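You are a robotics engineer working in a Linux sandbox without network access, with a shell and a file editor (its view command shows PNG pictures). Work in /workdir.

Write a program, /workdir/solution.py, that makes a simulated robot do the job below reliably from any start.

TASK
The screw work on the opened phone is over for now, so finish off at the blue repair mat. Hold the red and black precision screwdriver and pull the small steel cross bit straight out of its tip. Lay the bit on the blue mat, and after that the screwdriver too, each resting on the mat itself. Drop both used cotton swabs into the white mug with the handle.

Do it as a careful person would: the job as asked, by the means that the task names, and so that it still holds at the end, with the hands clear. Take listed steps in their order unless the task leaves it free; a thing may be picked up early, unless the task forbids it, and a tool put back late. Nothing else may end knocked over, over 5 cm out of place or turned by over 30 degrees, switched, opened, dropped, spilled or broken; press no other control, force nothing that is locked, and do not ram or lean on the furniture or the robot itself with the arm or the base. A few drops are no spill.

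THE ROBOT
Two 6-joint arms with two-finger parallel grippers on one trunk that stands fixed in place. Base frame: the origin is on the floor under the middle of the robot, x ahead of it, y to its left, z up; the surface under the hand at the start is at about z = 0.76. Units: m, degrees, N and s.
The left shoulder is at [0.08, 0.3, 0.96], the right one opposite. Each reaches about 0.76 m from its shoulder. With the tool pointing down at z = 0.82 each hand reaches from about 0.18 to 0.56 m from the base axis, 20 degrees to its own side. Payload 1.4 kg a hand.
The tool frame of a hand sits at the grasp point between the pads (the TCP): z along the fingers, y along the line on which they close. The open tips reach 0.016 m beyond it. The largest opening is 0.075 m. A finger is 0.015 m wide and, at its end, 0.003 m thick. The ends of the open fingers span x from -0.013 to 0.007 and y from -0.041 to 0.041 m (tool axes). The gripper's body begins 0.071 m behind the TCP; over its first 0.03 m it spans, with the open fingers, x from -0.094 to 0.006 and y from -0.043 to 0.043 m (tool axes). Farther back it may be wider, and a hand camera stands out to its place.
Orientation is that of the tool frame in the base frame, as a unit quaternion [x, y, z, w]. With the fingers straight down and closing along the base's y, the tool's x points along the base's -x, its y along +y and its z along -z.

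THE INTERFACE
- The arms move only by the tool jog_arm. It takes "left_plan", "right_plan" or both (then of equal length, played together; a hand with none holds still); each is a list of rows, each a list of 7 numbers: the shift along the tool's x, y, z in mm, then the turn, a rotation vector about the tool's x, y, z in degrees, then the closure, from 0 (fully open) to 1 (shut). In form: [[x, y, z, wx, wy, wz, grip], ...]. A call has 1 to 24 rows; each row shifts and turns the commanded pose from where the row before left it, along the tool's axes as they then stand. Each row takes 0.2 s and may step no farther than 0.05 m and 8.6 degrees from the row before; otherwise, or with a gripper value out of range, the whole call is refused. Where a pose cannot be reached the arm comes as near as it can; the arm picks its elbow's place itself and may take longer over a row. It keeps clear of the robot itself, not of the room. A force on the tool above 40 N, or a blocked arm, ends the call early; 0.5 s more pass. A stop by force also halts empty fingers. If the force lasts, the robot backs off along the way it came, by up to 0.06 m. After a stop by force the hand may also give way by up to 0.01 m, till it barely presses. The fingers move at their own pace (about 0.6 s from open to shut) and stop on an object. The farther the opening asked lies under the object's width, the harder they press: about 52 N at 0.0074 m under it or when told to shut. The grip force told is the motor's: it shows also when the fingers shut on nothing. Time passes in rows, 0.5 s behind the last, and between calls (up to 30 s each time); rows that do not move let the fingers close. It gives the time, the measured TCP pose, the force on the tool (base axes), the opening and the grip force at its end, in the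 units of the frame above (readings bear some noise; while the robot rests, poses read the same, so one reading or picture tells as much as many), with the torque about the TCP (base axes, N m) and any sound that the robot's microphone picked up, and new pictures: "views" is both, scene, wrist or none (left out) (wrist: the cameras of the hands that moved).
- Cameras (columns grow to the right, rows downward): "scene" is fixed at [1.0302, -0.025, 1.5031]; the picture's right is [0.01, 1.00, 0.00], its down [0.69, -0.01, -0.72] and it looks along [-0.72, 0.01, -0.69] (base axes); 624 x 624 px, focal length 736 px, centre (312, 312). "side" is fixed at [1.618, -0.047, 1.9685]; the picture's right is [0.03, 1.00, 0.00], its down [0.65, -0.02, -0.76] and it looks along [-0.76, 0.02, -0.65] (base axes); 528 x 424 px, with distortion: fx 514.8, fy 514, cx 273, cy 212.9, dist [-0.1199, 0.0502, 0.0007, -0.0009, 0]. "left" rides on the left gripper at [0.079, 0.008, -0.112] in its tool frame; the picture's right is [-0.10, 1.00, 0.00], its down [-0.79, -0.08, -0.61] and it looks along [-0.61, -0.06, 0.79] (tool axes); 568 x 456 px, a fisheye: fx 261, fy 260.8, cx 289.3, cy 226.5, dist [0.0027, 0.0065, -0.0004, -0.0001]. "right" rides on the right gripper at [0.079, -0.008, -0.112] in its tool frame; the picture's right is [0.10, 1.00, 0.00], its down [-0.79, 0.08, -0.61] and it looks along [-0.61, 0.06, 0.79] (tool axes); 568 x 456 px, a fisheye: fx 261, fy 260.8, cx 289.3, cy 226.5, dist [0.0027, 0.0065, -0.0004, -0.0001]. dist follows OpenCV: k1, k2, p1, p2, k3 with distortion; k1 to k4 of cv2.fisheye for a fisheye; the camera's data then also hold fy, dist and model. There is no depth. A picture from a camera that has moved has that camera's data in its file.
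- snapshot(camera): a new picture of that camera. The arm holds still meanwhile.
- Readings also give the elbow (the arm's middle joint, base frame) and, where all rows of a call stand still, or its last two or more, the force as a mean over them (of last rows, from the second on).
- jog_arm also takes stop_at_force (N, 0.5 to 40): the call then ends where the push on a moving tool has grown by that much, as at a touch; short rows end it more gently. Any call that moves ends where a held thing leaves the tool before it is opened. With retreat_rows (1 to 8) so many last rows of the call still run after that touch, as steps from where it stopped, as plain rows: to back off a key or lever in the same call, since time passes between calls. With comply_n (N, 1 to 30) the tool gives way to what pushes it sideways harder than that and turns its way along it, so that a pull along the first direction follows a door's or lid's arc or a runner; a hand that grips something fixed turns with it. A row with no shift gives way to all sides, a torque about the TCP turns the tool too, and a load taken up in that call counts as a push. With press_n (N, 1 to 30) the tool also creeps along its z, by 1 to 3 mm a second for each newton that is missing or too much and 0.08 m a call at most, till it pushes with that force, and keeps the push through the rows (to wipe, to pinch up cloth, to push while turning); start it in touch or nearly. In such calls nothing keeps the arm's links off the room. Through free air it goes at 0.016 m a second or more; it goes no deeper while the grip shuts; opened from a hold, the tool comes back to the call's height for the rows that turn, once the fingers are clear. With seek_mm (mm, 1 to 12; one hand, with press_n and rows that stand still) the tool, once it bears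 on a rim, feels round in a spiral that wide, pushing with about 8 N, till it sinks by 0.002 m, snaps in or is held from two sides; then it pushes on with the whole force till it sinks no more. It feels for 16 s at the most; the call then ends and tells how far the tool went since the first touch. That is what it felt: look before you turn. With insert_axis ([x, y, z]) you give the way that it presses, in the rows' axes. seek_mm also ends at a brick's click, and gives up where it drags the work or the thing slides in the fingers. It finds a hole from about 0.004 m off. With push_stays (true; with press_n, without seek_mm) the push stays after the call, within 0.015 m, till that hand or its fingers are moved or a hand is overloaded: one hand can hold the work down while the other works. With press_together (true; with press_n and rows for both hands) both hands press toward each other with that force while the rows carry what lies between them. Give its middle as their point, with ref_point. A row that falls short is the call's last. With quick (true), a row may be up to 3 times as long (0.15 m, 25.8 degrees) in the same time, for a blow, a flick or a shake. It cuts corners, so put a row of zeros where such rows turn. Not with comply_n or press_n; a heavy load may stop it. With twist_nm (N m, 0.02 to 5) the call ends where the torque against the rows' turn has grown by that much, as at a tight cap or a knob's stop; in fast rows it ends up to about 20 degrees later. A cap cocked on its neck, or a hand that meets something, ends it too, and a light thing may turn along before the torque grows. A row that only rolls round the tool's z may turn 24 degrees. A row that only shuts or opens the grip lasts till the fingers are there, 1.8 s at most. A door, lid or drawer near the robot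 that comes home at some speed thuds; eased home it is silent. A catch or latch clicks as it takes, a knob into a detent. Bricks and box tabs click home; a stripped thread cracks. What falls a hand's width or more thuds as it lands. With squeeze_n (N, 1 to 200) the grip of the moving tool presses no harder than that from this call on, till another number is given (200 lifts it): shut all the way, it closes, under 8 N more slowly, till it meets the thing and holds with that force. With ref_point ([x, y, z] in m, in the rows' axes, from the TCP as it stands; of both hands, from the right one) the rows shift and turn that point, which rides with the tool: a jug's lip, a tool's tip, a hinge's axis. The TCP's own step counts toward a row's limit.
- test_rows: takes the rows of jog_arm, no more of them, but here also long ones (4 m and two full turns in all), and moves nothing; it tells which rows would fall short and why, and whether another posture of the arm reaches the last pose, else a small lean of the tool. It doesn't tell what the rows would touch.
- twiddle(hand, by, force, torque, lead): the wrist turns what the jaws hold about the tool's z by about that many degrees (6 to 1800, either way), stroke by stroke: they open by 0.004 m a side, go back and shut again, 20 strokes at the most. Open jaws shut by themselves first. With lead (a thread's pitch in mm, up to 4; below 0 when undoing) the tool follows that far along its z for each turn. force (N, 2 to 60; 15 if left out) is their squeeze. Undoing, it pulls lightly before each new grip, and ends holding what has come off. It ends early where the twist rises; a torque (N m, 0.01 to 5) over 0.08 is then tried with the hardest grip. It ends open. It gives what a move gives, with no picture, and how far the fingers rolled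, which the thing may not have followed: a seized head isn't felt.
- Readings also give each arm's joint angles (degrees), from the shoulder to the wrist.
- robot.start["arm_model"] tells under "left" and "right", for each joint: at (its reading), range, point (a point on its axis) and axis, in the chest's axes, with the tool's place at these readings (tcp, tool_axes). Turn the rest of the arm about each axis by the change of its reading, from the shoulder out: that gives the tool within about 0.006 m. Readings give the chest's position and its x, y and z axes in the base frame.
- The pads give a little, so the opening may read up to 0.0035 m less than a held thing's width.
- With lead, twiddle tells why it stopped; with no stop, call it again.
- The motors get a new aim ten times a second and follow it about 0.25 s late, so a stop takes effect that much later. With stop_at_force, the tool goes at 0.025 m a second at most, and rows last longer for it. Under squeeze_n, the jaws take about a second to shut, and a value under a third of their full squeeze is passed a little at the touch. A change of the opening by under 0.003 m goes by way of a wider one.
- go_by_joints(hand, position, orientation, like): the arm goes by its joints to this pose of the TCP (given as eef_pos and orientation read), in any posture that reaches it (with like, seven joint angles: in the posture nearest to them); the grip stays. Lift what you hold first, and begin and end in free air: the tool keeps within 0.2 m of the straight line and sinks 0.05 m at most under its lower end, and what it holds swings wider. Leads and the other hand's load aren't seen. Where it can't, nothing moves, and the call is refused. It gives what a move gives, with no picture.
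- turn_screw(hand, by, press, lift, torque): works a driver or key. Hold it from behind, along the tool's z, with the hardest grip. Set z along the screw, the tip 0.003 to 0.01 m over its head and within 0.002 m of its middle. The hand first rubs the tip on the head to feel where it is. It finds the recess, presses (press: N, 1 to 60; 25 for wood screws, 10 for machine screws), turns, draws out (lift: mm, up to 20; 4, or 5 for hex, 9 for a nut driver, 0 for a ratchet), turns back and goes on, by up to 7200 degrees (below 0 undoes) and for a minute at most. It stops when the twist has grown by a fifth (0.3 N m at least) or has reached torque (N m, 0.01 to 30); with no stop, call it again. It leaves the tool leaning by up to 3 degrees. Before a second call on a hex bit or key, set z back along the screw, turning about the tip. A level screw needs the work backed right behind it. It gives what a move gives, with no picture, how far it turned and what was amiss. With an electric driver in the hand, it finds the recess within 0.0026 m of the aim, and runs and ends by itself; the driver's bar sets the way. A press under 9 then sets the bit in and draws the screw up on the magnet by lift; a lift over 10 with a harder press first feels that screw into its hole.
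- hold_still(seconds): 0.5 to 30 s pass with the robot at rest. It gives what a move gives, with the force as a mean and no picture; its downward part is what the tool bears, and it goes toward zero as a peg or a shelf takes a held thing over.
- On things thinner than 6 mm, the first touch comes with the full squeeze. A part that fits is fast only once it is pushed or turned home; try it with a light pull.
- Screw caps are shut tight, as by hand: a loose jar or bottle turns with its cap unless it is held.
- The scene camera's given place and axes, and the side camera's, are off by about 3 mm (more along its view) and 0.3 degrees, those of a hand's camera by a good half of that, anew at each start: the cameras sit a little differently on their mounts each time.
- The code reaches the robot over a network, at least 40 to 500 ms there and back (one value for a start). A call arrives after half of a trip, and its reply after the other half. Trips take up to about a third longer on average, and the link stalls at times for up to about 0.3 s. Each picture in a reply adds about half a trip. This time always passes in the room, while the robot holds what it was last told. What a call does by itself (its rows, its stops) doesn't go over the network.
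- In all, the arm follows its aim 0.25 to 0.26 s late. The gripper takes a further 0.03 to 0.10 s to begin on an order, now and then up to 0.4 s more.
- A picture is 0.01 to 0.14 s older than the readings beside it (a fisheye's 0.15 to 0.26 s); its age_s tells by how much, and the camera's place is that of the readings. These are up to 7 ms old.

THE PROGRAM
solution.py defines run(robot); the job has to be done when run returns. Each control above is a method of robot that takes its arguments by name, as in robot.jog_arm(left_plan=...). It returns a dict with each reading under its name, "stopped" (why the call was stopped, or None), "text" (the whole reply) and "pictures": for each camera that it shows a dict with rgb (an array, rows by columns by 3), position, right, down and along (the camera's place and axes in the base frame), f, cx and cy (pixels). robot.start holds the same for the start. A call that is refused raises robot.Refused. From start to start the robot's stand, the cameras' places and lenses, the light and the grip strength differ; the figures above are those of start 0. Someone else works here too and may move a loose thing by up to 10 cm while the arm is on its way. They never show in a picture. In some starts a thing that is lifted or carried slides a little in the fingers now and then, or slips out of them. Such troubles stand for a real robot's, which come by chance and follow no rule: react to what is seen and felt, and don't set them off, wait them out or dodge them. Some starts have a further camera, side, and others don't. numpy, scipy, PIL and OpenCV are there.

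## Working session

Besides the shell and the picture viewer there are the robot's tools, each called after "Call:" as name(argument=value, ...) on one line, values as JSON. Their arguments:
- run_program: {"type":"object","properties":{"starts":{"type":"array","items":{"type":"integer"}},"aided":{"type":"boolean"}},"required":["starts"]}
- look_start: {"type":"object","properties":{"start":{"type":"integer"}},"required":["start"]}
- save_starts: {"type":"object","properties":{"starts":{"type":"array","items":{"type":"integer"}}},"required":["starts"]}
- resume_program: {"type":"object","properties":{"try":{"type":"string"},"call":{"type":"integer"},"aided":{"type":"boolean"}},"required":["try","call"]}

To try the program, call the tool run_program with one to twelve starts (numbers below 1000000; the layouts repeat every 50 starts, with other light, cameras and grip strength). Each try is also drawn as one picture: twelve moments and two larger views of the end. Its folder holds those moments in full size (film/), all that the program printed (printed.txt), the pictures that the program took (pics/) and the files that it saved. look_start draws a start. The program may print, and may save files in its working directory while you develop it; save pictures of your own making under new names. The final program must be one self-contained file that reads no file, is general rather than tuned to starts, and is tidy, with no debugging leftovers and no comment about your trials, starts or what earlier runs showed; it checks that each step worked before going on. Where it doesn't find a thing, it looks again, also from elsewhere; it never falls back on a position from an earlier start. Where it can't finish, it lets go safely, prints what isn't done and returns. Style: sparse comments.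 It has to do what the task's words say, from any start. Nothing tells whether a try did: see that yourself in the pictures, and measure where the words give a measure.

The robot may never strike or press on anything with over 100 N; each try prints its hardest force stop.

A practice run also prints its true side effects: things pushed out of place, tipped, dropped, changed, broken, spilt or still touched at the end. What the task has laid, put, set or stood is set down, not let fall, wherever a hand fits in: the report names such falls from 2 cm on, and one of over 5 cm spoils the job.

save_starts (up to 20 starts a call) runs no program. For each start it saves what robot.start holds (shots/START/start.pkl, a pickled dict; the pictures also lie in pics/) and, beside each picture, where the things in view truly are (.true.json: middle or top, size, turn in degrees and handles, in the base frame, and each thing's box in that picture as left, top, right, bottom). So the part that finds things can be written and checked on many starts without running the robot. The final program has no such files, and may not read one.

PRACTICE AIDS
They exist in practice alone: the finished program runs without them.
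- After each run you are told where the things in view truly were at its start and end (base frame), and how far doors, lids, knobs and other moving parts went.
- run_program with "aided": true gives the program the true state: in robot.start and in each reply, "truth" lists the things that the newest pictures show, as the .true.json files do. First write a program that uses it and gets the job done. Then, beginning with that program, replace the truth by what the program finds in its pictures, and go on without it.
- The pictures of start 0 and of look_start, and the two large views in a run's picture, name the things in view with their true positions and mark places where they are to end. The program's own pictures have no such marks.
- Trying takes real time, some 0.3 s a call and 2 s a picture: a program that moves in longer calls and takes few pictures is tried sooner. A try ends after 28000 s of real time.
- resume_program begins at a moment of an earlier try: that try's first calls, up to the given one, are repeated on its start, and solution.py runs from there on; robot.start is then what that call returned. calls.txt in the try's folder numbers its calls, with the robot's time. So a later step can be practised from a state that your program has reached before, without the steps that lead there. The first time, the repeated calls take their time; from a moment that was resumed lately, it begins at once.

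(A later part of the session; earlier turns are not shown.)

```bash
cd /workdir && cat build.sh && cat dev/logwrap.py && wc -l src/*.py
```

```text
cat src/a_core.py src/b_see.py src/c_job.py "$@" > solution.py; python3 -c "import solution" && wc -l solution.py; date


import pickle as _pk, time as _tm, traceback as _tb
np.set_printoptions(precision=1, suppress=True, linewidth=200)
class _Log:
    def __init__(s, robot):
        s._r = robot; s.start = robot.start; s.Refused = robot.Refused; s.log = [('start', {}, dict(robot.start))]
    def __getattr__(s, n):
        def f(**k):
            r = getattr(s._r, n)(**k); s.log.append((n, k, r))
            for line in r['text'].split('\n'):
                if any(w in line for w in ('heard','short','stopped')): dbg('NOTE', line[:160])
            return r
        return f
_L = _J = None
_out = []
def _f(x):
    if isinstance(x, Rod): return 'Rod(%s h%.0f s%.0f L%.0f)' % (_f(x.centre), bearing(x.axis)/DEG, np.arcsin(x.axis[2])/DEG, x.length/MM)
    if isinstance(x, np.ndarray) and x.shape == (3,):
        if x[2] > .5 and _J.mat: x = x - at_height(_J.mat.middle, DESK_Z)
        return '(%.1f %.1f %.1f)' % tuple(x/MM)
    if isinstance(x, tuple): return ' '.join(map(_f, x))
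    if isinstance(x, float): return '%.4g' % x
    if isinstance(x, Arm): return x.name
    return str(x)
def dbg(*a):
    _out.append(f'[{len(_L.log)-1}] ' + ' '.join(_f(x) for x in a))
def keep(name, obj):
    _kept.append((len(_L.log)-1, name, obj))
_kept = []
def _wrap(cls, name, after, before=lambda *a, **k: None):
    old = getattr(cls, name)
    def new(*a, **k):
        b = before(*a, **k)
        try: r = old(*a, **k)
        except Exception as e:
            if not getattr(e, 'told', 0): dbg('FAIL', name, str(e)[:90]); e.told = 1
            raise
        after(r, b, *a, **k); return r
    new.__name__ = name; setattr(cls, name, new)
def _lk(v, before, self, *a):
    after = self.pose(); keep('view', (self.name, v.place, v.axes, after, self.opening, v.registered))
    dbg('look', self, 'ok' if v.registered else 'UNREG', 'jump', after[0]-before[0], round(norm(rotvec(after[1]@before[1].T))/DEG, 1), 'mount', self.mount-self.given_mount, len(self.fingertips))
_wrap(Arm, 'locate', _lk, lambda s, *a: s.pose())
_wrap(Arm, 'settle', lambda r, b, s, tcp, *a: dbg('settle', s, b[1], '->', (tcp-s.pose()[0])@s.pose()[1], len(_L.log)-b[0]), lambda s, tcp, *a: (len(_L.log), (tcp-s.pose()[0])@s.pose()[1]))
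_wrap(Arm, 'move', lambda r, b, s, tcp, *a, **k: dbg('move', s, tcp, 'err', s.pose()[0]-tcp, 'F%.0f' % norm(s.readings[s.name+'_contact_force']), 'q', (s.joints()/DEG).round().astype(int), 't', s.readings['clock']))
_wrap(Arm, 'shut', lambda r, b, s, *a: dbg('SHUT', s, s.opening, s.readings[s.name+'_grip_force']))
for _n in 'draw_bit_out track_screwdriver track_thin see_held_screwdriver find_bit find_swab lay take_screwdriver offer_screwdriver pull_bit lay_bit lay_screwdriver take_swab drop_swab drop_swabs'.split():
    _wrap(Job, _n, lambda r, b, *a, n=_n, **k: dbg(n.upper(), r))
_wrap(Job, 'take', lambda r, b, s, arm, *a: dbg('TAKE', r, 'held', s.held[arm]))
_wrap(Job, 'see_mug', lambda r, b, s, *a: dbg('MUG', s.mug, r))
_wrap(Job, 'survey', lambda r, b, s, *a: dbg('SURVEY', s.mat.middle.round(4).tolist(), s.mat.yaw/DEG, 'mug', s.mug))
_wrap(Job, '__init__', lambda r, b, s, *a: globals().update(_J=s))
_run = run
def run(robot):
    global _L
    _L = _Log(robot); t = _tm.process_time()
    try:
        _run(_L)
    except Exception:
        print(_tb.format_exc()[-1200:])
    finally:
        dbg('CPU', _tm.process_time()-t)
        open('dbg.txt', 'w').write('\n'.join(_out)+'\n')
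        _pk.dump((_L.log, _kept), open('log.pkl', 'wb'))
_wrap(Arm, 'rebase', lambda r, b, s, *a: (dbg('REBASE', s, s.pose()[0], _L.log[-1][0], s.readings['clock']), print('REBASE', len(_L.log) - 1)))
  563 src/a_core.py
  323 src/b_see.py
  595 src/c_job.py
 1481 total
```

```bash
cd /workdir && cat src/a_core.py
```

```text
"""Pull the bit from the screwdriver, lay both on the mat, and drop the swabs into the mug.

The mat's moulded edges are the reference for every camera, and through the hand
cameras for the true pose of each hand. Units are metres and radians unless named.
"""
from contextlib import suppress
from itertools import chain, product
from typing import NamedTuple

import cv2
import numpy as np
from scipy import ndimage
from scipy.optimize import least_squares
from scipy.spatial.transform import Rotation
from scipy.stats import theilslopes

MM = 0.001
DEG = np.pi / 180
UP = np.array([0.0, 0.0, 1.0])

DESK_Z = 0.76
FLOOR_Z = DESK_Z + 2.7 * MM
RIDGE_Z = DESK_Z + 6 * MM
CRUISE_Z = DESK_Z + 70 * MM

# The mat's outline and pockets: (x from, x to, y from, y to) in mm from its middle.
MAT_OUTLINE = (-150, 150, -224.5, 224.5)
MAT_POCKETS = (
    [(-144, 60.5, -171.5, 199.5), (68, 144, -171.5, -128.5), (68, 144, -123, -20),
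     (68, 144, -14, 29), (84.5, 144, 36, 193.5), (66.5, 79, 36, 81)]
    + [(a, b, -218.5, -178) for a, b in
       ((-144, -101), (-95, -65.5), (-59, -39.5), (-34, -7), (-0.5, 18), (23.5, 144))]
    + [(66, 76, a, b) for a, b in
       ((88, 101), (106, 119), (124, 137), (142, 155), (160.5, 173), (179, 194))])
MAT_SCREW_GRID = (-72, 56, -168, -107)

FULL_OPENING = 75 * MM
TIP_Z = 16 * MM
TIP_FRONT = 5.6 * MM
TIP_BACK = -5.6 * MM
TIP_INSET = 2.2 * MM


class Trouble(Exception):
    """A step did not work out."""


class Unseen(Trouble):
    def __str__(self):
        return f"{self.args[0]} is not to be seen"


# ---------------------------------------------------------------- geometry

def rot(vector):
    return cv2.Rodrigues(np.asarray(vector, float))[0]


def rotvec(matrix):
    return Rotation.from_matrix(matrix).as_rotvec()


def norm(v):
    return float(np.linalg.norm(v))


def unit(v):
    return v / (np.linalg.norm(v, axis=-1, keepdims=True) + 1e-12)


def level(angle):
    return np.array([np.cos(angle), np.sin(angle), 0.0])


def bearing(v):
    return np.arctan2(v[1], v[0])


def at_height(point, z):
    return np.array([point[0], point[1], z])


def tool_axes(heading, pitch=0.0, roll=0.0):
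    """Fingers down and the tool's -x toward heading; pitch swings the fingers that way."""
    return rot(UP * heading) @ rot([roll, 0, 0]) @ rot([0, -pitch, 0]) @ np.diag([-1.0, 1, -1])


def soften(error):
    return np.sign(error) * np.sqrt(np.log1p(error ** 2))


# ---------------------------------------------------------------- cameras

def sample(image, pixels):
    flat = np.asarray(pixels, np.float32).reshape(-1, 2)
    rows = np.pad(flat, ((0, 1024 - len(flat) % 1024), (0, 0))).reshape(-1, 1024, 2)
    values = cv2.remap(image, rows, None, cv2.INTER_LINEAR).reshape(-1, *image.shape[2:])
    return values[:len(flat)].reshape(np.shape(pixels)[:-1] + image.shape[2:])


def blueness(rgb):
    return (rgb[..., 2] - rgb[..., 0]) / (rgb[..., 2] + rgb[..., 0] + 30)


def peaks(strength, least):
    """Rows whose greatest value is a clear peak, and the peaks' fractional columns."""
    best = strength.argmax(1)
    rows = np.flatnonzero((strength.max(1) > least) & (best > 0) & (best < strength.shape[1] - 1))
    before, top, after = (strength[rows, best[rows] + k] for k in (-1, 0, 1))
    shift = (before - after) / (2 * (before - 2 * top + after) - 1e-9)
    return rows, best[rows] + shift * (before * after != 0)


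class View:
    def __init__(self, picture):
        self.rgb = cv2.GaussianBlur(np.asarray(picture["rgb"], np.float32), (0, 0), 0.6)
        self.place = np.array(picture["position"], float)
        axes = np.array([picture[k] for k in ("right", "down", "along")], float).T
        self.axes = Rotation.from_matrix(axes).as_matrix()
        self.focal = np.array([picture["f"], picture.get("fy", picture["f"])])
        self.centre = np.array([picture["cx"], picture["cy"]], float)
        self.fisheye = picture.get("model") == "fisheye"
        self.lens = [*picture.get("dist", [])[:4 if self.fisheye else 2][::-1], 1.0]
        self.registered = False

    def project(self, points):
        local = (np.asarray(points) - self.place) @ self.axes
        radius = np.hypot(local[..., 0], local[..., 1]) + 1e-12
        angle = np.arctan2(radius, local[..., 2])
        if not self.fisheye:
            angle = np.tan(np.minimum(angle, 1.2))
        scale = angle * np.polyval(self.lens, angle ** 2) / radius
        return local[..., :2] * scale[..., None] * self.focal + self.centre

    def colours(self, points):
        return sample(self.rgb, self.project(points))

    def normals(self, points, along, outward):
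        """Pixels of edge points, the edges' normals in the picture, and pixels per mm across."""
        pixels = self.project(points)
        tangent = unit(self.project(points + along * MM) - pixels)
        normal = np.stack([tangent[:, 1], -tangent[:, 0]], -1)
        scale = ((self.project(points + outward * MM) - pixels) * normal).sum(1)
        return pixels, normal * np.sign(scale)[:, None], abs(scale)


class Plan:
    """A level grid onto which pictures are rectified; rows run along x."""

    def __init__(self, middle, half, cell):
        self.cell = cell
        xs, ys = (middle[k] + np.arange(-half[k], half[k], cell) for k in (0, 1))
        self.points = np.stack(np.meshgrid(xs, ys, [middle[2]], indexing="ij"), -1)[:, :, 0]

    def cells(self, points):
        return ((np.asarray(points) - self.points[0, 0]) / self.cell)[..., 1::-1]


def rectangle_edges(rectangles, trim):
    points, normals = [], []
    for box in rectangles:
        for side in range(4):
            axis = side // 2
            low, high = box[2 - 2 * axis], box[3 - 2 * axis]
            for s in np.linspace(low + trim, high - trim, max(2, int((high - low) / 4))):
                points.append([s, box[side], 0] if axis else [box[side], s, 0])
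                normals.append(np.eye(3)[axis] * (1 if side % 2 else -1))
    return np.array(points) * MM, np.array(normals)


class Mat:
    def __init__(self, middle, yaw):
        self.middle, self.yaw, self.axes = at_height(middle, RIDGE_Z), yaw, rot(UP * yaw)
        points, normals = rectangle_edges([MAT_OUTLINE], 10)
        self.outline = self.world(points), normals @ self.axes.T
        points, normals = rectangle_edges(MAT_POCKETS, 3)
        self.ridges = self.world(points), -normals @ self.axes.T

    @classmethod
    def find(cls, views):
        plan = Plan([0.45, 0, RIDGE_Z], (0.4, 0.55), 3 * MM)
        seen = np.zeros(plan.points.shape[:2], bool)
        for view in views:
            rgb = view.colours(plan.points)
            seen |= (blueness(rgb) > 0.35) & (rgb[..., 1] > 0.66 * rgb[..., 2])
        labels, count = ndimage.label(ndimage.binary_opening(seen, iterations=2))
        if not count:
            return None
        blob = plan.points[labels == np.bincount(labels.ravel())[1:].argmax() + 1]
        middle, size, angle = cv2.minAreaRect(blob[:, :2].astype(np.float32))
        yaw = (angle + 90 * (size[0] > size[1])) * DEG
        mats = [cls(middle, yaw + turn) for turn in (0, np.pi)]
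        support = [mat.match(views[0], mat.middle, 0.015, 0.02)[1] for mat in mats]
        return mats[np.argmax(support)] if max(support) > 250 else None

    def world(self, local):
        return self.middle + np.asarray(local) @ self.axes.T

    def local(self, points):
        return (np.asarray(points) - self.middle) @ self.axes

    def inside(self, points, boxes, margin=0.0):
        x, y, _ = np.moveaxis(self.local(points) / MM, -1, 0)
        m = margin / MM
        return np.any([(x > a + m) & (x < b - m) & (y > c + m) & (y < d - m)
                       for a, b, c, d in boxes], 0)

    def height(self, points, widen=0.0):
        return np.where(self.inside(points, MAT_POCKETS, widen), FLOOR_Z,
                        np.where(self.inside(points, [MAT_OUTLINE], -widen), RIDGE_Z, DESK_Z))

    def edge_matches(self, view, reach, outer):
        points, outward = self.outline if outer else self.ridges
        if outer:
            wall_seen = ((view.place - points) * outward).sum(1) > 0
            points = points - np.outer(wall_seen, UP) * (RIDGE_Z - DESK_Z)
        pixels, normal, scale = view.normals(points, np.cross(UP, outward), outward)
        offsets = np.arange(-reach - 3, reach + 3.1, 0.5)
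        rgb = sample(view.rgb, pixels[:, None] + normal[:, None] * offsets[:, None])
        before, beyond = blueness(rgb[:, :-12]), blueness(rgb[:, 12:])
        if outer:
            tone, fits = (rgb[..., 2] - rgb[..., 0]) / 8, (before > 0.25) & (beyond < -0.12)
        else:
            tone = np.log(rgb[..., 1] + rgb[..., 2] + 10) / 0.03
            fits = (before > 0.3) & (beyond > 0.3) & (scale > 0.35)[:, None]
        rows, columns = peaks((tone[:, 5:-7] - tone[:, 7:-5]) * fits, 1)
        found = pixels[rows] + normal[rows] * (columns / 2 - reach)[:, None]
        return points[rows], normal[rows], found

    def match(self, view, pivot, shift_sd, turn_sd, first_stage=2):
        """The camera pose that best fits the mat's edges, and how many edge points agree."""
        trial = object.__new__(View)
        vars(trial).update(vars(view))

        def misfit(x, points, normal, found):
            turn = rot(x[3:] * turn_sd)
            trial.place = pivot + turn @ (view.place - pivot) + x[:3] * shift_sd
            trial.axes = turn @ view.axes
            return ((trial.project(points) - found) * normal).sum(1)

        x = np.zeros(6)
        stages = [(45, 0, 8), (25, 0, 3), (12, 0, 1.5), (6, 7, 1.5), (4, 4, 0.8), (3, 2.5, 0.5)]
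        for outer, inner, spread in stages[first_stage:]:
            found = [self.edge_matches(trial, outer, True)]
            if inner:
                found.append(self.edge_matches(trial, inner, False))
            found = [np.concatenate(part) for part in zip(*found)]
            x = least_squares(lambda x: np.r_[soften(misfit(x, *found) / spread), x],
                              x, xtol=1e-4).x
            error = misfit(x, *found)
        return (trial.place, trial.axes), int((abs(error) < 0.7).sum()), len(error)

    def register(self, view, pivot, shift_sd, turn_sd):
        matches = [self.match(view, pivot, shift_sd, turn_sd, stage) for stage in (4, 2, 0)]
        pose, agreeing, total = max(matches, key=lambda match: match[1])
        view.registered = agreeing > max(130, 0.65 * total)
        if view.registered:
            view.place, view.axes = pose


def find_fingertip(view, pixel):
    """The end of a finger near this pixel, where it shows against plain mat."""
    steps = np.arange(-13, 13.1, 0.5)
    rgb = sample(view.rgb, pixel + np.stack(np.meshgrid(steps, steps), -1))
    tone = rgb[..., 2] - rgb[..., 0]
    ground = np.median(tone)
    if ground < 50 or rgb[..., 0].max() > 110:
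        return None
    cover = np.clip((0.85 - tone / ground) / 0.7, 0, 1)
    labels, count = ndimage.label(cover > 0.25)
    if count != 1 or labels[0].any() or not labels[-1].any():
        return None
    width = cover.sum(1) / 2
    top = np.argmax(width > 1.5)
    if not 3 < top < len(steps) - 12 or not 6 < width[top + 10] < 11 or width[top - 3] > 0.6:
        return None
    row = np.interp(1.5, width[top - 1:top + 1], steps[top - 1:top + 1])
    return pixel + [np.average(steps, weights=cover[top:top + 3].sum(0)), row]


# ---------------------------------------------------------------- arms

class Chain:
    """An arm's kinematics, with a fitted model of how the hand truly lies."""

    # Joint offsets, sag per metre of lever, shift of the base, turn of the hand.
    ERROR_SD = np.r_[np.array([1.5, 1.5, 2, 3, 3, 3]) * DEG, np.array([2, 3, 5, 5]) * DEG,
                     [0.025] * 3, [0.4 * DEG] * 3]

    def __init__(self, model, chest, chest_axes):
        self.used = [k for k, axis in enumerate(model["axis"]) if norm(axis) > 0.5]
        self.home = np.radians(model["at"])[self.used]
        self.low, self.high = np.radians(model["range"])[self.used].T
        self.low = self.low + np.array([4, 4, 45, 4, 4, 4]) * DEG  # keep the elbow bent
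        self.high = self.high - 4 * DEG
        self.points = chest + np.array(model["point"])[self.used] @ chest_axes
        self.directions = unit(np.array(model["axis"])[self.used] @ chest_axes)
        self.tcp = chest + np.array(model["tcp"]) @ chest_axes
        self.axes = Rotation.from_matrix((np.array(model["tool_axes"]) @ chest_axes).T).as_matrix()
        self.errors = np.zeros(len(self.ERROR_SD))
        self.nearby = self.home, np.zeros(6)

    def forward(self, q):
        turn, shift, directions, points = np.eye(3), np.zeros(3), [], []
        for direction, point, angle in zip(self.directions, self.points, q - self.home):
            directions.append(turn @ direction)
            points.append(turn @ point + shift)
            turn = turn @ rot(direction * angle)
            shift = points[-1] - turn @ point
        tcp = turn @ self.tcp + shift
        jacobian = np.c_[np.cross(directions, tcp - np.array(points)), directions].T
        return tcp, turn @ self.axes, jacobian

    def modelled(self, q):
        _, axes, jacobian = self.forward(q)
        levers = (jacobian[2] + np.cross(jacobian[3:].T, axes @ [-0.044, 0, -0.11])[:, 2])[1:5]
        e = self.errors
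        tcp, axes, jacobian = self.forward(q + e[:6] + np.r_[0, levers * e[6:10], 0])
        shifts, turns = np.eye(6)[:, :3], np.eye(6)[:, 3:] @ axes
        gradient = np.c_[jacobian, jacobian[:, 1:5] * levers, shifts, turns]
        return tcp + e[10:13], axes @ rot(e[13:]), gradient

    def true(self, q):
        tcp, axes, gradient = self.modelled(q)
        rest = self.nearby[1] * np.exp(-(norm(q - self.nearby[0]) / 0.7) ** 2)
        return tcp + rest[:3], rot(rest[3:]) @ axes, gradient[:, :6]

    def learn(self, sightings):
        weights = np.array([1 / MM] * 3 + [1 / (0.3 * DEG)] * 3)
        for rounds_left in (3, 2, 1, 0):
            rows, values = [np.diag(1 / self.ERROR_SD)], [-self.errors / self.ERROR_SD]
            for q, seen_tcp, seen_axes in sightings:
                tcp, axes, gradient = self.modelled(q)
                self.nearby = q, np.r_[seen_tcp - tcp, rotvec(seen_axes @ axes.T)]
                excess = norm(self.nearby[1] * weights) / 6 * (rounds_left < 3)
                trust = weights / np.hypot(1, excess)
                rows.append(gradient * trust[:, None])
                values.append(self.nearby[1] * trust)
            if rounds_left:
                self.errors += np.linalg.lstsq(np.vstack(rows), np.hstack(values), rcond=None)[0]

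    def solve(self, tcp, axes, q):
        """Joints that bring the true hand nearest to this pose, and by how much they miss it."""
        scale = np.array([1, 1, 1, 0.05, 0.05, 0.05])
        for _ in range(30):
            now, now_axes, jacobian = self.true(q)
            error = np.r_[tcp - now, rotvec(axes @ now_axes.T)] * scale
            jacobian = jacobian * scale[:, None]
            for _ in range(3):
                step = np.linalg.solve(jacobian.T @ jacobian + 1e-5 * np.eye(6), jacobian.T @ error)
                jacobian = jacobian * np.where(step > 0, q < self.high, q > self.low)
            before, q = q, np.clip(q + step / max(1, abs(step).max() / 0.5), self.low, self.high)
            if abs(q - before).max() < 2e-4:
                break
        return q, norm(error)

    def strain(self, tcp, axes):
        """By how many degrees a pose crowds the joints' limits; infinite when out of reach."""
        q, miss = self.solve(tcp, axes, self.home)
        room = np.minimum(q - self.low, self.high - q) / DEG
        crowding = np.maximum(0, np.array([6, 6, 14, 6, 6, 5]) - room).sum()
        return crowding if miss < 0.1 * MM else np.inf


class Arm:
    FRICTION = np.array([0.22, 0.85, 0.6, 0.4, 0.25, 0.3]) * DEG

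    def __init__(self, robot, name, readings):
        self.robot, self.name, self.readings = robot, name, readings
        self.chain = Chain(readings["arm_model"][name], np.array(readings["chest position"]),
                           np.array(readings["chest axes"]))
        self.shoulder = self.chain.points[0]
        self.side = np.sign(self.shoulder[1])
        self.command = tcp, axes = self.read_pose()
        self.rest = tcp + 60 * MM * UP, axes
        self.closure = float(np.clip(1 - self.opening / FULL_OPENING, 0, 1))
        self.leads = np.array([self.FRICTION, self.FRICTION])
        view = View(readings["pictures"][name])
        self.mount = self.given_mount = axes.T @ (view.place - tcp)
        self.mount_axes = axes.T @ view.axes
        self.sightings, self.fingertips = [], []

    @property
    def opening(self):
        return self.readings[self.name + "_opening"]

    @property
    def holding(self):
        return self.closure == 1 and self.opening > 0.35 * MM

    def read_pose(self):
        return (np.array(self.readings[self.name + "_eef_pos"]),
                Rotation.from_quat(self.readings[self.name + "_orientation"]).as_matrix())

    def joints(self):
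        q = np.radians(self.readings[self.name + "_joint angles"])[self.chain.used]
        tcp, _, jacobian = self.chain.forward(q)
        return q + np.linalg.pinv(jacobian[:3]) @ (self.read_pose()[0] - tcp)

    def pose(self):
        return self.chain.true(self.joints())[:2]

    def locate(self, view, mat):
        """Put a hand picture in its true place, and learn from it where the hand is."""
        tcp, axes = self.pose()
        view.axes = axes @ self.mount_axes
        self.fit_mount(view, tcp, axes)
        mat.register(view, tcp, 6 * MM, 0.06 if len(self.sightings) < 3 else 0.02)
        if view.registered:
            self.sightings.append((self.joints(), view.place, view.axes @ self.mount_axes.T))
            del self.sightings[20:-15]
            self.chain.learn([(q, place - a @ self.mount, a) for q, place, a in self.sightings])
        return view

    def fit_mount(self, view, tcp, axes):
        def project(mount, tips):
            view.place = tcp + axes @ mount
            return view.project(tcp + tips @ axes.T)

        if self.opening > 8 * MM and self.closure < 1:
            for side in (-1, 1):
                tip = np.array([TIP_FRONT, side * (self.opening / 2 + TIP_INSET), TIP_Z])
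                found = find_fingertip(view, project(self.mount, tip))
                if found is not None:
                    self.fingertips.append((tip, found))
        if self.fingertips:
            tips, pixels = map(np.array, zip(*self.fingertips))
            self.mount = least_squares(
                lambda m: np.r_[soften((project(m, tips) - pixels).ravel() / 0.5),
                                (m - self.given_mount) / (1.5 * MM)], self.mount, x_scale=MM).x
        view.place = tcp + axes @ self.mount

    def play(self, poses, **options):
        poses = list(short_steps(self.command, poses))
        for batch in np.array_split(np.arange(len(poses)), -(-len(poses) // 24)):
            rows, last = [], self.command
            for tcp, axes in (poses[k] for k in batch):
                row = np.r_[(tcp - last[0]) @ last[1] / MM, rotvec(last[1].T @ axes) / DEG]
                rows.append([*map(float, row), self.closure])
                last = tcp, axes
            try:
                reply = self.robot.jog_arm(**{self.name + "_plan": rows}, **options)
            except self.robot.Refused as refusal:
                raise Trouble(refusal) from None
            self.readings.update(reply)
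            self.command = self.read_pose() if reply["stopped"] else last
            if reply["stopped"]:
                raise Trouble(reply["stopped"])
            if "out of reach" in reply["text"]:
                self.rebase()
                raise Trouble(f"the {self.name} arm fell short")

    def rebase(self):
        """Command the present pose outright: rows are relative, and the robot may amend them."""
        self.command = self.read_pose()
        position, orientation, joints = (self.readings[f"{self.name}_{key}"]
                                         for key in ("eef_pos", "orientation", "joint angles"))
        with suppress(self.robot.Refused):
            self.readings.update(self.robot.go_by_joints(
                hand=self.name, position=position, orientation=orientation, like=joints))

    def follow(self, path, learn):
        """Play a path of joint angles, leading each moving joint by what its friction takes."""
        aims = []
        for before, q in zip(path, path[1:]):
            going = np.clip((q - before) * (len(path) - 1) / (0.04 * DEG), -1, 1)
            aims.append(q + going * np.where(going > 0, *self.leads))
        loaded = self.holding
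        self.play([self.chain.forward(q)[:2] for q in (*aims, aims[-1], path[-1])])
        if loaded and not self.holding:
            raise Trouble("the held thing is gone")
        if learn and (abs(path[-1] - self.joints()) > 6 * self.FRICTION).any():
            self.rebase()
        elif learn:
            short = (path[-1] - self.joints()) * np.trunc(going)
            stuck = short > 0.7 * abs(path[-1] - path[0])
            change = np.clip(0.5 * short + 0.1 * stuck * self.FRICTION, -0.25 * DEG, 0.25 * DEG)
            self.leads[(going < 0).astype(int), np.arange(6)] += change
            self.leads = np.clip(self.leads, -self.FRICTION, 3 * self.FRICTION)

    def move(self, tcp, axes=None, step=0.03, touching=False, roughly=False):
        """Bring the true hand along a straight line to a pose."""
        start = self.joints()
        origin, origin_axes, _ = self.chain.true(start)
        axes = origin_axes if axes is None else axes
        goal, miss = self.chain.solve(tcp, axes, start)
        if miss > 2.5 * MM:
            other = self.chain.solve(tcp, axes, self.chain.home)
            goal, miss = other if other[1] < miss / 2 else (goal, miss)
        if miss > 2.5 * MM and not roughly:
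            raise Trouble(f"a pose is out of the {self.name} arm's reach")
        between = [self.chain.forward(q)[1] for q in np.linspace(start, goal, 9)]
        turn = 8 * max(norm(rotvec(a.T @ b)) for a, b in zip(between, between[1:]))
        count = int(np.ceil(max(norm(tcp - origin) / step, turn / (6 * DEG), 1)))
        path = [start]
        for share in np.cumsum([0.5] + [1] * (count - 1) + [0.4, 0.1]) / count:
            q = start + share * (goal - start)
            on_line = origin + share * (tcp - origin)
            path.append(self.chain.solve(on_line, self.chain.true(q)[1], q)[0])
        self.follow(path, learn=not touching)

    def rise(self, z, step=0.03):
        tcp = self.pose()[0]
        if tcp[2] < z - 4 * MM:
            self.move(at_height(tcp, z), step=step, roughly=True)

    def travel(self, tcp, axes):
        """Go up, across and down to a pose."""
        now, now_axes = self.pose()
        if norm((tcp - now)[:2]) > 45 * MM or norm(rotvec(axes @ now_axes.T)) > 25 * DEG:
            z = max(now[2], tcp[2], CRUISE_Z)
            self.rise(z)
            if z > tcp[2] + 15 * MM:
                self.move(at_height(tcp, z), axes, roughly=True)
        self.move(tcp, axes, step=0.02, roughly=True)

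    def park(self):
        self.travel(*self.rest)

    def settle(self, tcp, tolerance_mm):
        """Nudge single joints until the hand is within tolerance (tool axes) of a point."""
        tolerance = np.array(tolerance_mm) * MM
        for _ in range(6):
            q = self.joints()
            now, axes, jacobian = self.chain.true(q)
            error = (tcp - now) @ axes / tolerance
            if abs(error).max() < 1:
                break
            effect = (jacobian[:3].T @ axes / tolerance).T
            self.follow([q, q + fewest_joints(effect, error, self.FRICTION)], learn=True)

    def open(self, width):
        self.closure = float(1 - width / FULL_OPENING)
        self.play([self.command] * 2)

    def shut(self, force):
        self.closure = 1.0
        self.play([self.command] * 2, squeeze_n=force)


def short_steps(last, poses):
    """These poses, with more between them wherever a step is too long for one row."""
    for tcp, axes in poses:
        shift, turn = tcp - last[0], rotvec(last[1].T @ axes)
        count = int(max(norm(shift) / (48 * MM), norm(turn) / (8.4 * DEG))) + 1
        for share in np.arange(1, count + 1) / count:
            yield last[0] + share * shift, last[1] @ rot(share * turn)
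        last = tcp, axes


def fewest_joints(effect, error, friction):
    """The joint step that removes most of an error while disturbing few, smooth joints."""
    options = []
    for code in range(1, 32):
        chosen = [k for k in range(5) if code >> k & 1]
        part = effect[:, chosen]
        step = np.zeros(6)
        step[chosen] = np.linalg.solve(part.T @ part + np.eye(len(chosen)) / (1.5 * DEG) ** 2,
                                       part.T @ error)
        scatter = ((part * 0.12 * friction[chosen]) ** 2).sum()
        cost = norm(effect @ step - error) ** 2 + scatter + norm(step / (1.5 * DEG)) ** 2
        options.append((cost, step))
    return min(options, key=lambda option: option[0])[1]
```

```bash
cd /workdir && cat src/b_see.py
```

```text
# ---------------------------------------------------------------- finding things

class Rod(NamedTuple):
    centre: np.ndarray
    axis: np.ndarray
    length: float = 0.0

    def at(self, distance):
        return self.centre + np.multiply.outer(distance, self.axis)

    def distance(self, points):
        nearest = np.clip((points - self.centre) @ self.axis, -self.length / 2, self.length / 2)
        return np.linalg.norm(self.at(nearest) - points, axis=-1)

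    def into(self, tcp, axes):
        return Rod((self.centre - tcp) @ axes, self.axis @ axes, self.length)

    def out_of(self, tcp, axes):
        return Rod(tcp + axes @ self.centre, axes @ self.axis, self.length)


class Trace(NamedTuple):
    rod: Rod
    width: float
    whiteness: float
    tint: float
    plain_ground: float


def ramp(value, low, high):
    return np.clip((value - low) / (high - low), 0, 1)


def redness(rgb):
    r, g, b = np.moveaxis(rgb, -1, 0)
    return (r - g - np.maximum(g - b, 0)) / (r + g + 20)


def paleness(rgb):
    return (rgb.min(-1) + 10) / (rgb.max(-1) + 10)


# The screwdriver's radius along its axis, in mm from the middle of its body toward the bit.
PROFILE = np.array([(-55, 7.5), (-45, 8.3), (-35, 8), (-10, 6.8), (12, 5.7), (26, 7.8), (30.5, 7),
                    (31, 4.8), (42, 4.8), (43, 4), (51, 3.9), (54, 3.1)]).T * MM
CAP_END, COLLAR, CHUCK_END, BIT_END = -76 * MM, 22 * MM, 54 * MM, 72 * MM
HANDLE_RADIUS = 8.5 * MM


def screwdriver_likeness(view, centres, axes):
    """How well the front half and the rear half show for each of these poses, 0 to 1."""
    across = unit(np.cross(axes, view.place - centres))
    facing = np.cross(across, axes)

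    def patch(alongs, acrosses, height):
        s, t = (grid.reshape(-1, 1, 1) * MM for grid in np.meshgrid(alongs, acrosses))
        return view.colours(centres + s * axes + t * across + height * MM * facing)

    def red(*where):
        return ramp(redness(patch(*where)), 0.08, 0.45).mean(0)

    def dark(*where):
        return ramp(patch(*where).max(-1), 170, 50).mean(0)

    def clear(alongs, distance):
        rgb = patch(alongs, (-distance, distance), 0)
        return np.maximum(ramp(rgb[..., 1], 25, 75), ramp(blueness(rgb), 0.2, 0.45)).mean(0)

    front = (red((18, 22, 27), (-4, 0, 4), 5) * dark((33, 42, 52), (-1, 1), 3)
             * clear((40, 46, 52), 7))
    rear = (red((-51, -45, -39), (-5, 0, 5), 6) * dark((-69, -62), (-5, 5), 5)
            * clear((-45, -10, 22), 13))
    return front, rear


def screwdriver_edges(view, rod):
    """Points on the outline and on the red parts' ends, with directions along and off the edge."""
    across = unit(np.cross(rod.axis, view.place - rod.centre))
    facing = np.cross(across, rod.axis)
    edges = [(s, side * across, rod.axis, side * across)
             for s in (*range(-52, 12, 6), *range(13, 30, 3), 33, 36, 39, 45, 48, 51)
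             for side in (-1, 1)]
    rings = [(s, np.cos(a) * facing + np.sin(a) * across,
              np.cos(a) * across - np.sin(a) * facing, way * rod.axis)
             for s, way in ((-55, -1), (-35, 1), (15, -1), (30.5, 1))
             for a in np.arange(-50, 51, 25) * DEG]
    s, radial, along, outward = map(np.array, zip(*edges, *rings))
    points = rod.at(s * MM) + radial * np.interp(s * MM, *PROFILE)[:, None]
    return points, along, outward, np.arange(len(s)) >= len(edges)


def fit_screwdriver(views, guess, frame, shift_sd, turn_sd):
    """Refine a pose by the edges; the guess is trusted as far as told along the frame's axes."""
    def posed(x):
        shift, turn = frame @ (x[:3] * shift_sd), frame @ (x[3:] * turn_sd)
        return Rod(guess.centre + shift, rot(turn) @ guess.axis)

    def matches(view, x, reach):
        points, along, outward, ring = screwdriver_edges(view, posed(x))
        pixels, normal, scale = view.normals(points, along, outward)
        reach = np.ceil(2 * reach * np.median(scale)) / 2
        offsets = np.arange(-reach - 1, reach + 1.1, 0.5)
        rgb = sample(view.rgb, pixels[:, None] + normal[:, None] * offsets[:, None])
        tone = np.where(ring[:, None], rgb[..., 1] - rgb[..., 0], rgb[..., 1])
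        rows, columns = peaks(tone[:, 4:] - tone[:, :-4], 12)
        found = pixels[rows] + normal[rows] * (columns / 2 - reach)[:, None]
        return view, rows, normal[rows], found

    def misfit(x, found, spread):
        rod = posed(x)
        errors = [((view.project(screwdriver_edges(view, rod)[0][rows]) - pixels) * normal).sum(1)
                  for view, rows, normal, pixels in found]
        return np.r_[soften(np.concatenate(errors) / spread), x]

    x = np.zeros(6)
    for reach, spread in ((3, 1.5), (2, 1), (1.5, 0.7)):
        found = [matches(view, x, reach) for view in views]
        x = least_squares(misfit, x, args=(found, spread), xtol=1e-3).x
    return posed(x), int((abs(misfit(x, found, spread)[:-6]) < 0.85).sum())


def find_screwdriver(views, middle, reach, least=0.2):
    """The screwdriver, if it lies within reach of this point."""
    plan = Plan(at_height(middle, FLOOR_Z + HANDLE_RADIUS + MM), (reach, reach), 3 * MM)
    cells = plan.points.reshape(-1, 3)
    votes = sum(ramp(redness(view.colours(cells)), 0.15, 0.5) for view in views)
    turns = np.array([level(angle) for angle in np.arange(0, 360, 3) * DEG])
    collars = cells[np.argsort(-votes)[:400]]
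    axes = np.tile(turns, (len(collars), 1))
    centres = np.repeat(collars, len(turns), 0) - COLLAR * axes
    scores = np.array([np.prod(screwdriver_likeness(view, centres, axes), 0) for view in views])
    best = scores.sum(0).argmax()
    views = [view for view, score in zip(views, scores[:, best]) if score > least]
    if not views:
        return None
    views = [min(views, key=lambda view: norm(view.place - centres[best]) / view.focal[0])]
    guess = Rod(centres[best], axes[best])
    shift_sd, turn_sd = np.array([4, 4, 1.5]) * MM, np.array([2, 2, 4]) * DEG
    fits = [fit_screwdriver(views, rod, np.eye(3), shift_sd, turn_sd)
            for rod in (guess, Rod(guess.at(-24 * MM), -guess.axis))]
    return max(fits, key=lambda fit: fit[1])[0]


def find_held_screwdriver(views, held, tcp, axes):
    """The screwdriver between these fingers, where it may have slid or swung a little."""
    slide, sink, swing = (grid.ravel() for grid in np.meshgrid(
        np.arange(-20, 21, 2) * MM, np.arange(-8, 9, 2) * MM, np.arange(-36, 37, 2) * DEG))
    directions = Rotation.from_euler("y", swing[:, None]).apply(held.axis)
    grip = held.at(-held.centre @ held.axis)
    centres = grip + np.outer(sink, UP) + (held.centre @ held.axis + slide)[:, None] * directions
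    centres, directions = tcp + centres @ axes.T, directions @ axes.T
    score = sum(np.sum(screwdriver_likeness(view, centres, directions), 0) for view in views)
    best = np.argmax(score - 3 * abs(slide) - 8 * abs(sink) - 0.2 * abs(swing))
    if score[best] < 0.3:
        return None
    return fit_screwdriver(views, Rod(centres[best], directions[best]), axes,
                           np.array([3, 1.5, 3]) * MM, np.array([2, 3, 2]) * DEG)[0]


def chuck_is_empty(views, screwdriver):
    """Whether the mat shows where the bit's shank would be."""
    shank = screwdriver.at(CHUCK_END + np.array([4, 6, 8]) * MM)
    for view in views:
        across = unit(np.cross(screwdriver.axis, view.place - shank[0]))
        points = shank[:, None] + np.outer(np.arange(-2, 3) * MM, across)
        if blueness(view.colours(points)).min() > 0.35:
            return True
    return False


MUG_RADIUS, MUG_HEIGHT = 39 * MM, 95 * MM


def mug_likeness(view, feet):
    """For each spot, how well a pale, mug-sized cylinder shows, and how much colour instead."""
    away = unit((feet - view.place) * [1, 1, 0])[:, None]
    across = np.cross(UP, away)
    arc, wall = np.linspace(-70, 70, 7), np.linspace(0.2, 0.95, 7)
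    rim = arc + 180 * (view.place[2] < DESK_Z + MUG_HEIGHT)
    turn = np.r_[[90] * 7, [-90] * 7, rim, arc[1::2] + 180]
    rise = np.r_[wall, wall, [1] * 7, [0] * 3][:, None] * MUG_HEIGHT
    radial = np.sin(turn * DEG)[:, None] * across + np.cos(turn * DEG)[:, None] * away
    points = feet[:, None] + MUG_RADIUS * radial + rise * UP
    along = np.where(np.arange(len(turn))[:, None] < 14, UP, np.cross(UP, radial))
    outward = unit(np.cross(along, points - view.place))
    from_middle = points - feet[:, None] - MUG_HEIGHT / 2 * UP
    outward *= np.sign((outward * from_middle).sum(-1, keepdims=True))
    inner, outer = (view.colours(points + side * 5 * MM * outward) for side in (-1, 1))
    contrast = np.linalg.norm(np.log((inner + 15) / (outer + 15)), axis=-1)

    def white(rgb, weight=1.0):
        in_picture = np.where(rgb.any(-1), 1, 0.3)
        pale = weight * ramp(paleness(rgb), 0.42, 0.58) * ramp(rgb.min(-1), 35, 70)
        return pale.sum(1) / in_picture.sum(1)

    body = view.colours(feet[:, None] + rise[:14] * UP + 0.4 * MUG_RADIUS * radial[:, :14])
    within = np.concatenate([inner, body], 1)
    coloured = ramp(paleness(within), 0.45, 0.3) * ramp(within.max(-1), 60, 110)
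    return white(inner, ramp(contrast, 0.05, 0.7)) * white(body), coloured.mean(1)


def find_mug(views, mat, middle, reach):
    """The middle of the mug's rim, if it stands within reach of this point, off the work field."""
    for half, cell in ((reach, 7 * MM), (12 * MM, 2 * MM)):
        feet = Plan(at_height(middle, DESK_Z), (half, half), cell).points.reshape(-1, 3)
        feet = feet[~mat.inside(feet, MAT_POCKETS[:1])]
        scores, coloured = np.stack([mug_likeness(view, feet) for view in views], 1)
        doubt = coloured.sum(0)
        scores = scores[(scores - doubt).max(1) > 0.45]
        if not len(scores):
            return None
        middle = feet[((scores ** 1.5).sum(0) - 2 * doubt).argmax()]
    return middle + MUG_HEIGHT * UP


def thinness(rgb, gap):
    """How much paler each cell is than the ground, mat or wood, a gap of columns to both sides."""
    def flank(tone):
        return np.maximum(np.roll(tone, gap, 1), np.roll(tone, -gap, 1))

    pale, hue, bright = paleness(rgb), blueness(rgb), rgb[..., 0] + rgb[..., 2] + 20
    lengthwise = np.ones((15, 1), np.uint8)
    crossing = flank((cv2.dilate(hue, lengthwise) > 0.3) & (cv2.erode(hue, lengthwise) < -0.2))
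    on_one_ground = (pale - flank(pale)) * (flank(pale) < 0.58) * (flank(hue) * flank(-hue) < 0)
    return np.where(crossing, 0.92 - flank(bright) / bright, on_one_ground)


def trace_rod(view, rod):
    """Follow a thin, pale thing to both of its ends."""
    along, across = np.arange(-80, 80.1) * MM, np.arange(-9, 9.1, 0.5) * MM
    for _ in range(3):
        side = np.cross(UP, rod.axis)
        rgb = view.colours(rod.at(along)[:, None] + across[:, None] * side)
        ridge = ndimage.gaussian_filter(thinness(rgb, 9)[:, 9:-9], 1.2)
        labels, _ = ndimage.label(ndimage.binary_closing(ridge[:, 4:-4].max(1) > 0.1, iterations=2))
        near = labels[72:89][labels[72:89] > 0]
        if not len(near):
            return None
        rows = np.flatnonzero(labels == np.bincount(near).argmax())
        if len(rows) < 12:
            return None
        weight = np.maximum(ridge[rows] - 0.5 * ridge[rows].max(1, keepdims=True), 1e-6)
        offset = weight @ across[9:-9] / weight.sum(1)
        slope, shift = theilslopes(offset, along[rows] - along[rows].mean(), method="joint")[:2]
        centre = rod.at(along[rows].mean()) + shift * side
        rod = Rod(centre, unit(rod.axis + slope * side), len(rows) * MM)
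    section = np.median(rgb[rows].min(-1), 0)
    section -= max(section[:6].mean(), section[-6:].mean())
    flanks, core = rgb[rows][:, [6, -7]], rgb[rows, len(across) // 2]
    plain = (abs(blueness(flanks).mean(1)) > 0.25) & (flanks[..., 1].min(1) > 30)
    return Trace(rod, width=(section > section.max() / 2).sum() * 0.5 * MM,
                 whiteness=section.max() / (np.median(flanks.max(-1)) + 20),
                 tint=np.median(blueness(core) * np.sign(blueness(flanks[:, 0]))),
                 plain_ground=plain.mean())


def find_rods(view, middle, reach):
    """All thin, pale things that lie within reach of this point."""
    plan = Plan(middle, (reach, reach), MM)
    rgb = view.colours(plan.points)
    steps = np.arange(-reach, reach, MM)
    seeds = []
    for angle in np.arange(0, 180, 7.5) * DEG:
        along, across = level(angle), level(angle + np.pi / 2)
        points = middle + steps[:, None, None] * along + steps[:, None] * across
        ridge = ramp(thinness(sample(rgb, plan.cells(points)), 4), 0.03, 0.3)
        score = ndimage.uniform_filter(ridge, (19, 1))
        score *= ndimage.minimum_filter(ridge, (15, 1)) > 0.1
        for cell in np.argwhere((score > 0.35) & (score == ndimage.maximum_filter(score, (25, 7)))):
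            seeds.append((score[tuple(cell)], Rod(points[tuple(cell)], level(angle))))
    found = []
    for _, seed in sorted(seeds, key=lambda seed: -seed[0]):
        if all(rod.distance(seed.centre) > 4 * MM for rod, *_ in found):
            found += filter(None, [trace_rod(view, seed)])
    return found


def looks_like_swab(trace, expected):
    whiteness, plain_ground = (0.3, 0.65) if expected else (0.36, 0.85)
    return (trace.width < 5.3 * MM and -0.1 < trace.tint < 0.24
            and trace.whiteness > whiteness and trace.plain_ground > plain_ground)


def clearance(free):
    return np.float32(ndimage.distance_transform_edt(free) * MM)


class Room:
    """The free space on the mat."""

    def __init__(self, mat, views):
        self.plan = Plan(at_height(mat.middle, FLOOR_Z + MM), (0.28, 0.28), MM)
        bare = np.zeros(self.plan.points.shape[:2], bool)
        specks = bare.copy()
        for view in views:
            rgb = view.colours(self.plan.points)
            rays = view.place - self.plan.points
            sharp = (rays ** 2).sum(-1) / rays[..., 2] / view.focal[0] < 2.5 * MM
            blue = sharp & (blueness(rgb) > 0.3) & (rgb[..., 1] > 0.6 * rgb[..., 2])
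            pale = ndimage.white_tophat(rgb[..., 0], 9) > 0.22 * rgb[..., 2] + 5
            specks |= pale & ndimage.binary_closing(blue, iterations=4)
            bare |= blue
        self.free = bare & ~specks
        self.to_things = clearance(self.free)
        self.to_ridges = clearance(mat.height(self.plan.points) == FLOOR_Z)

    def occupy(self, rod, radius=3 * MM):
        self.free &= rod.distance(self.plan.points) > radius
        self.to_things = clearance(self.free)

    def vacate(self, rod):
        self.free |= rod.distance(self.plan.points) < 6 * MM
        self.to_things = clearance(self.free)

    def at(self, points):
        """Distances to the nearest thing and to the nearest ridge."""
        cells = self.plan.cells(points)
        return sample(self.to_things, cells), sample(self.to_ridges, cells)

    def spots(self, least):
        return self.plan.points[::6, ::6][self.to_things[::6, ::6] > least]
```

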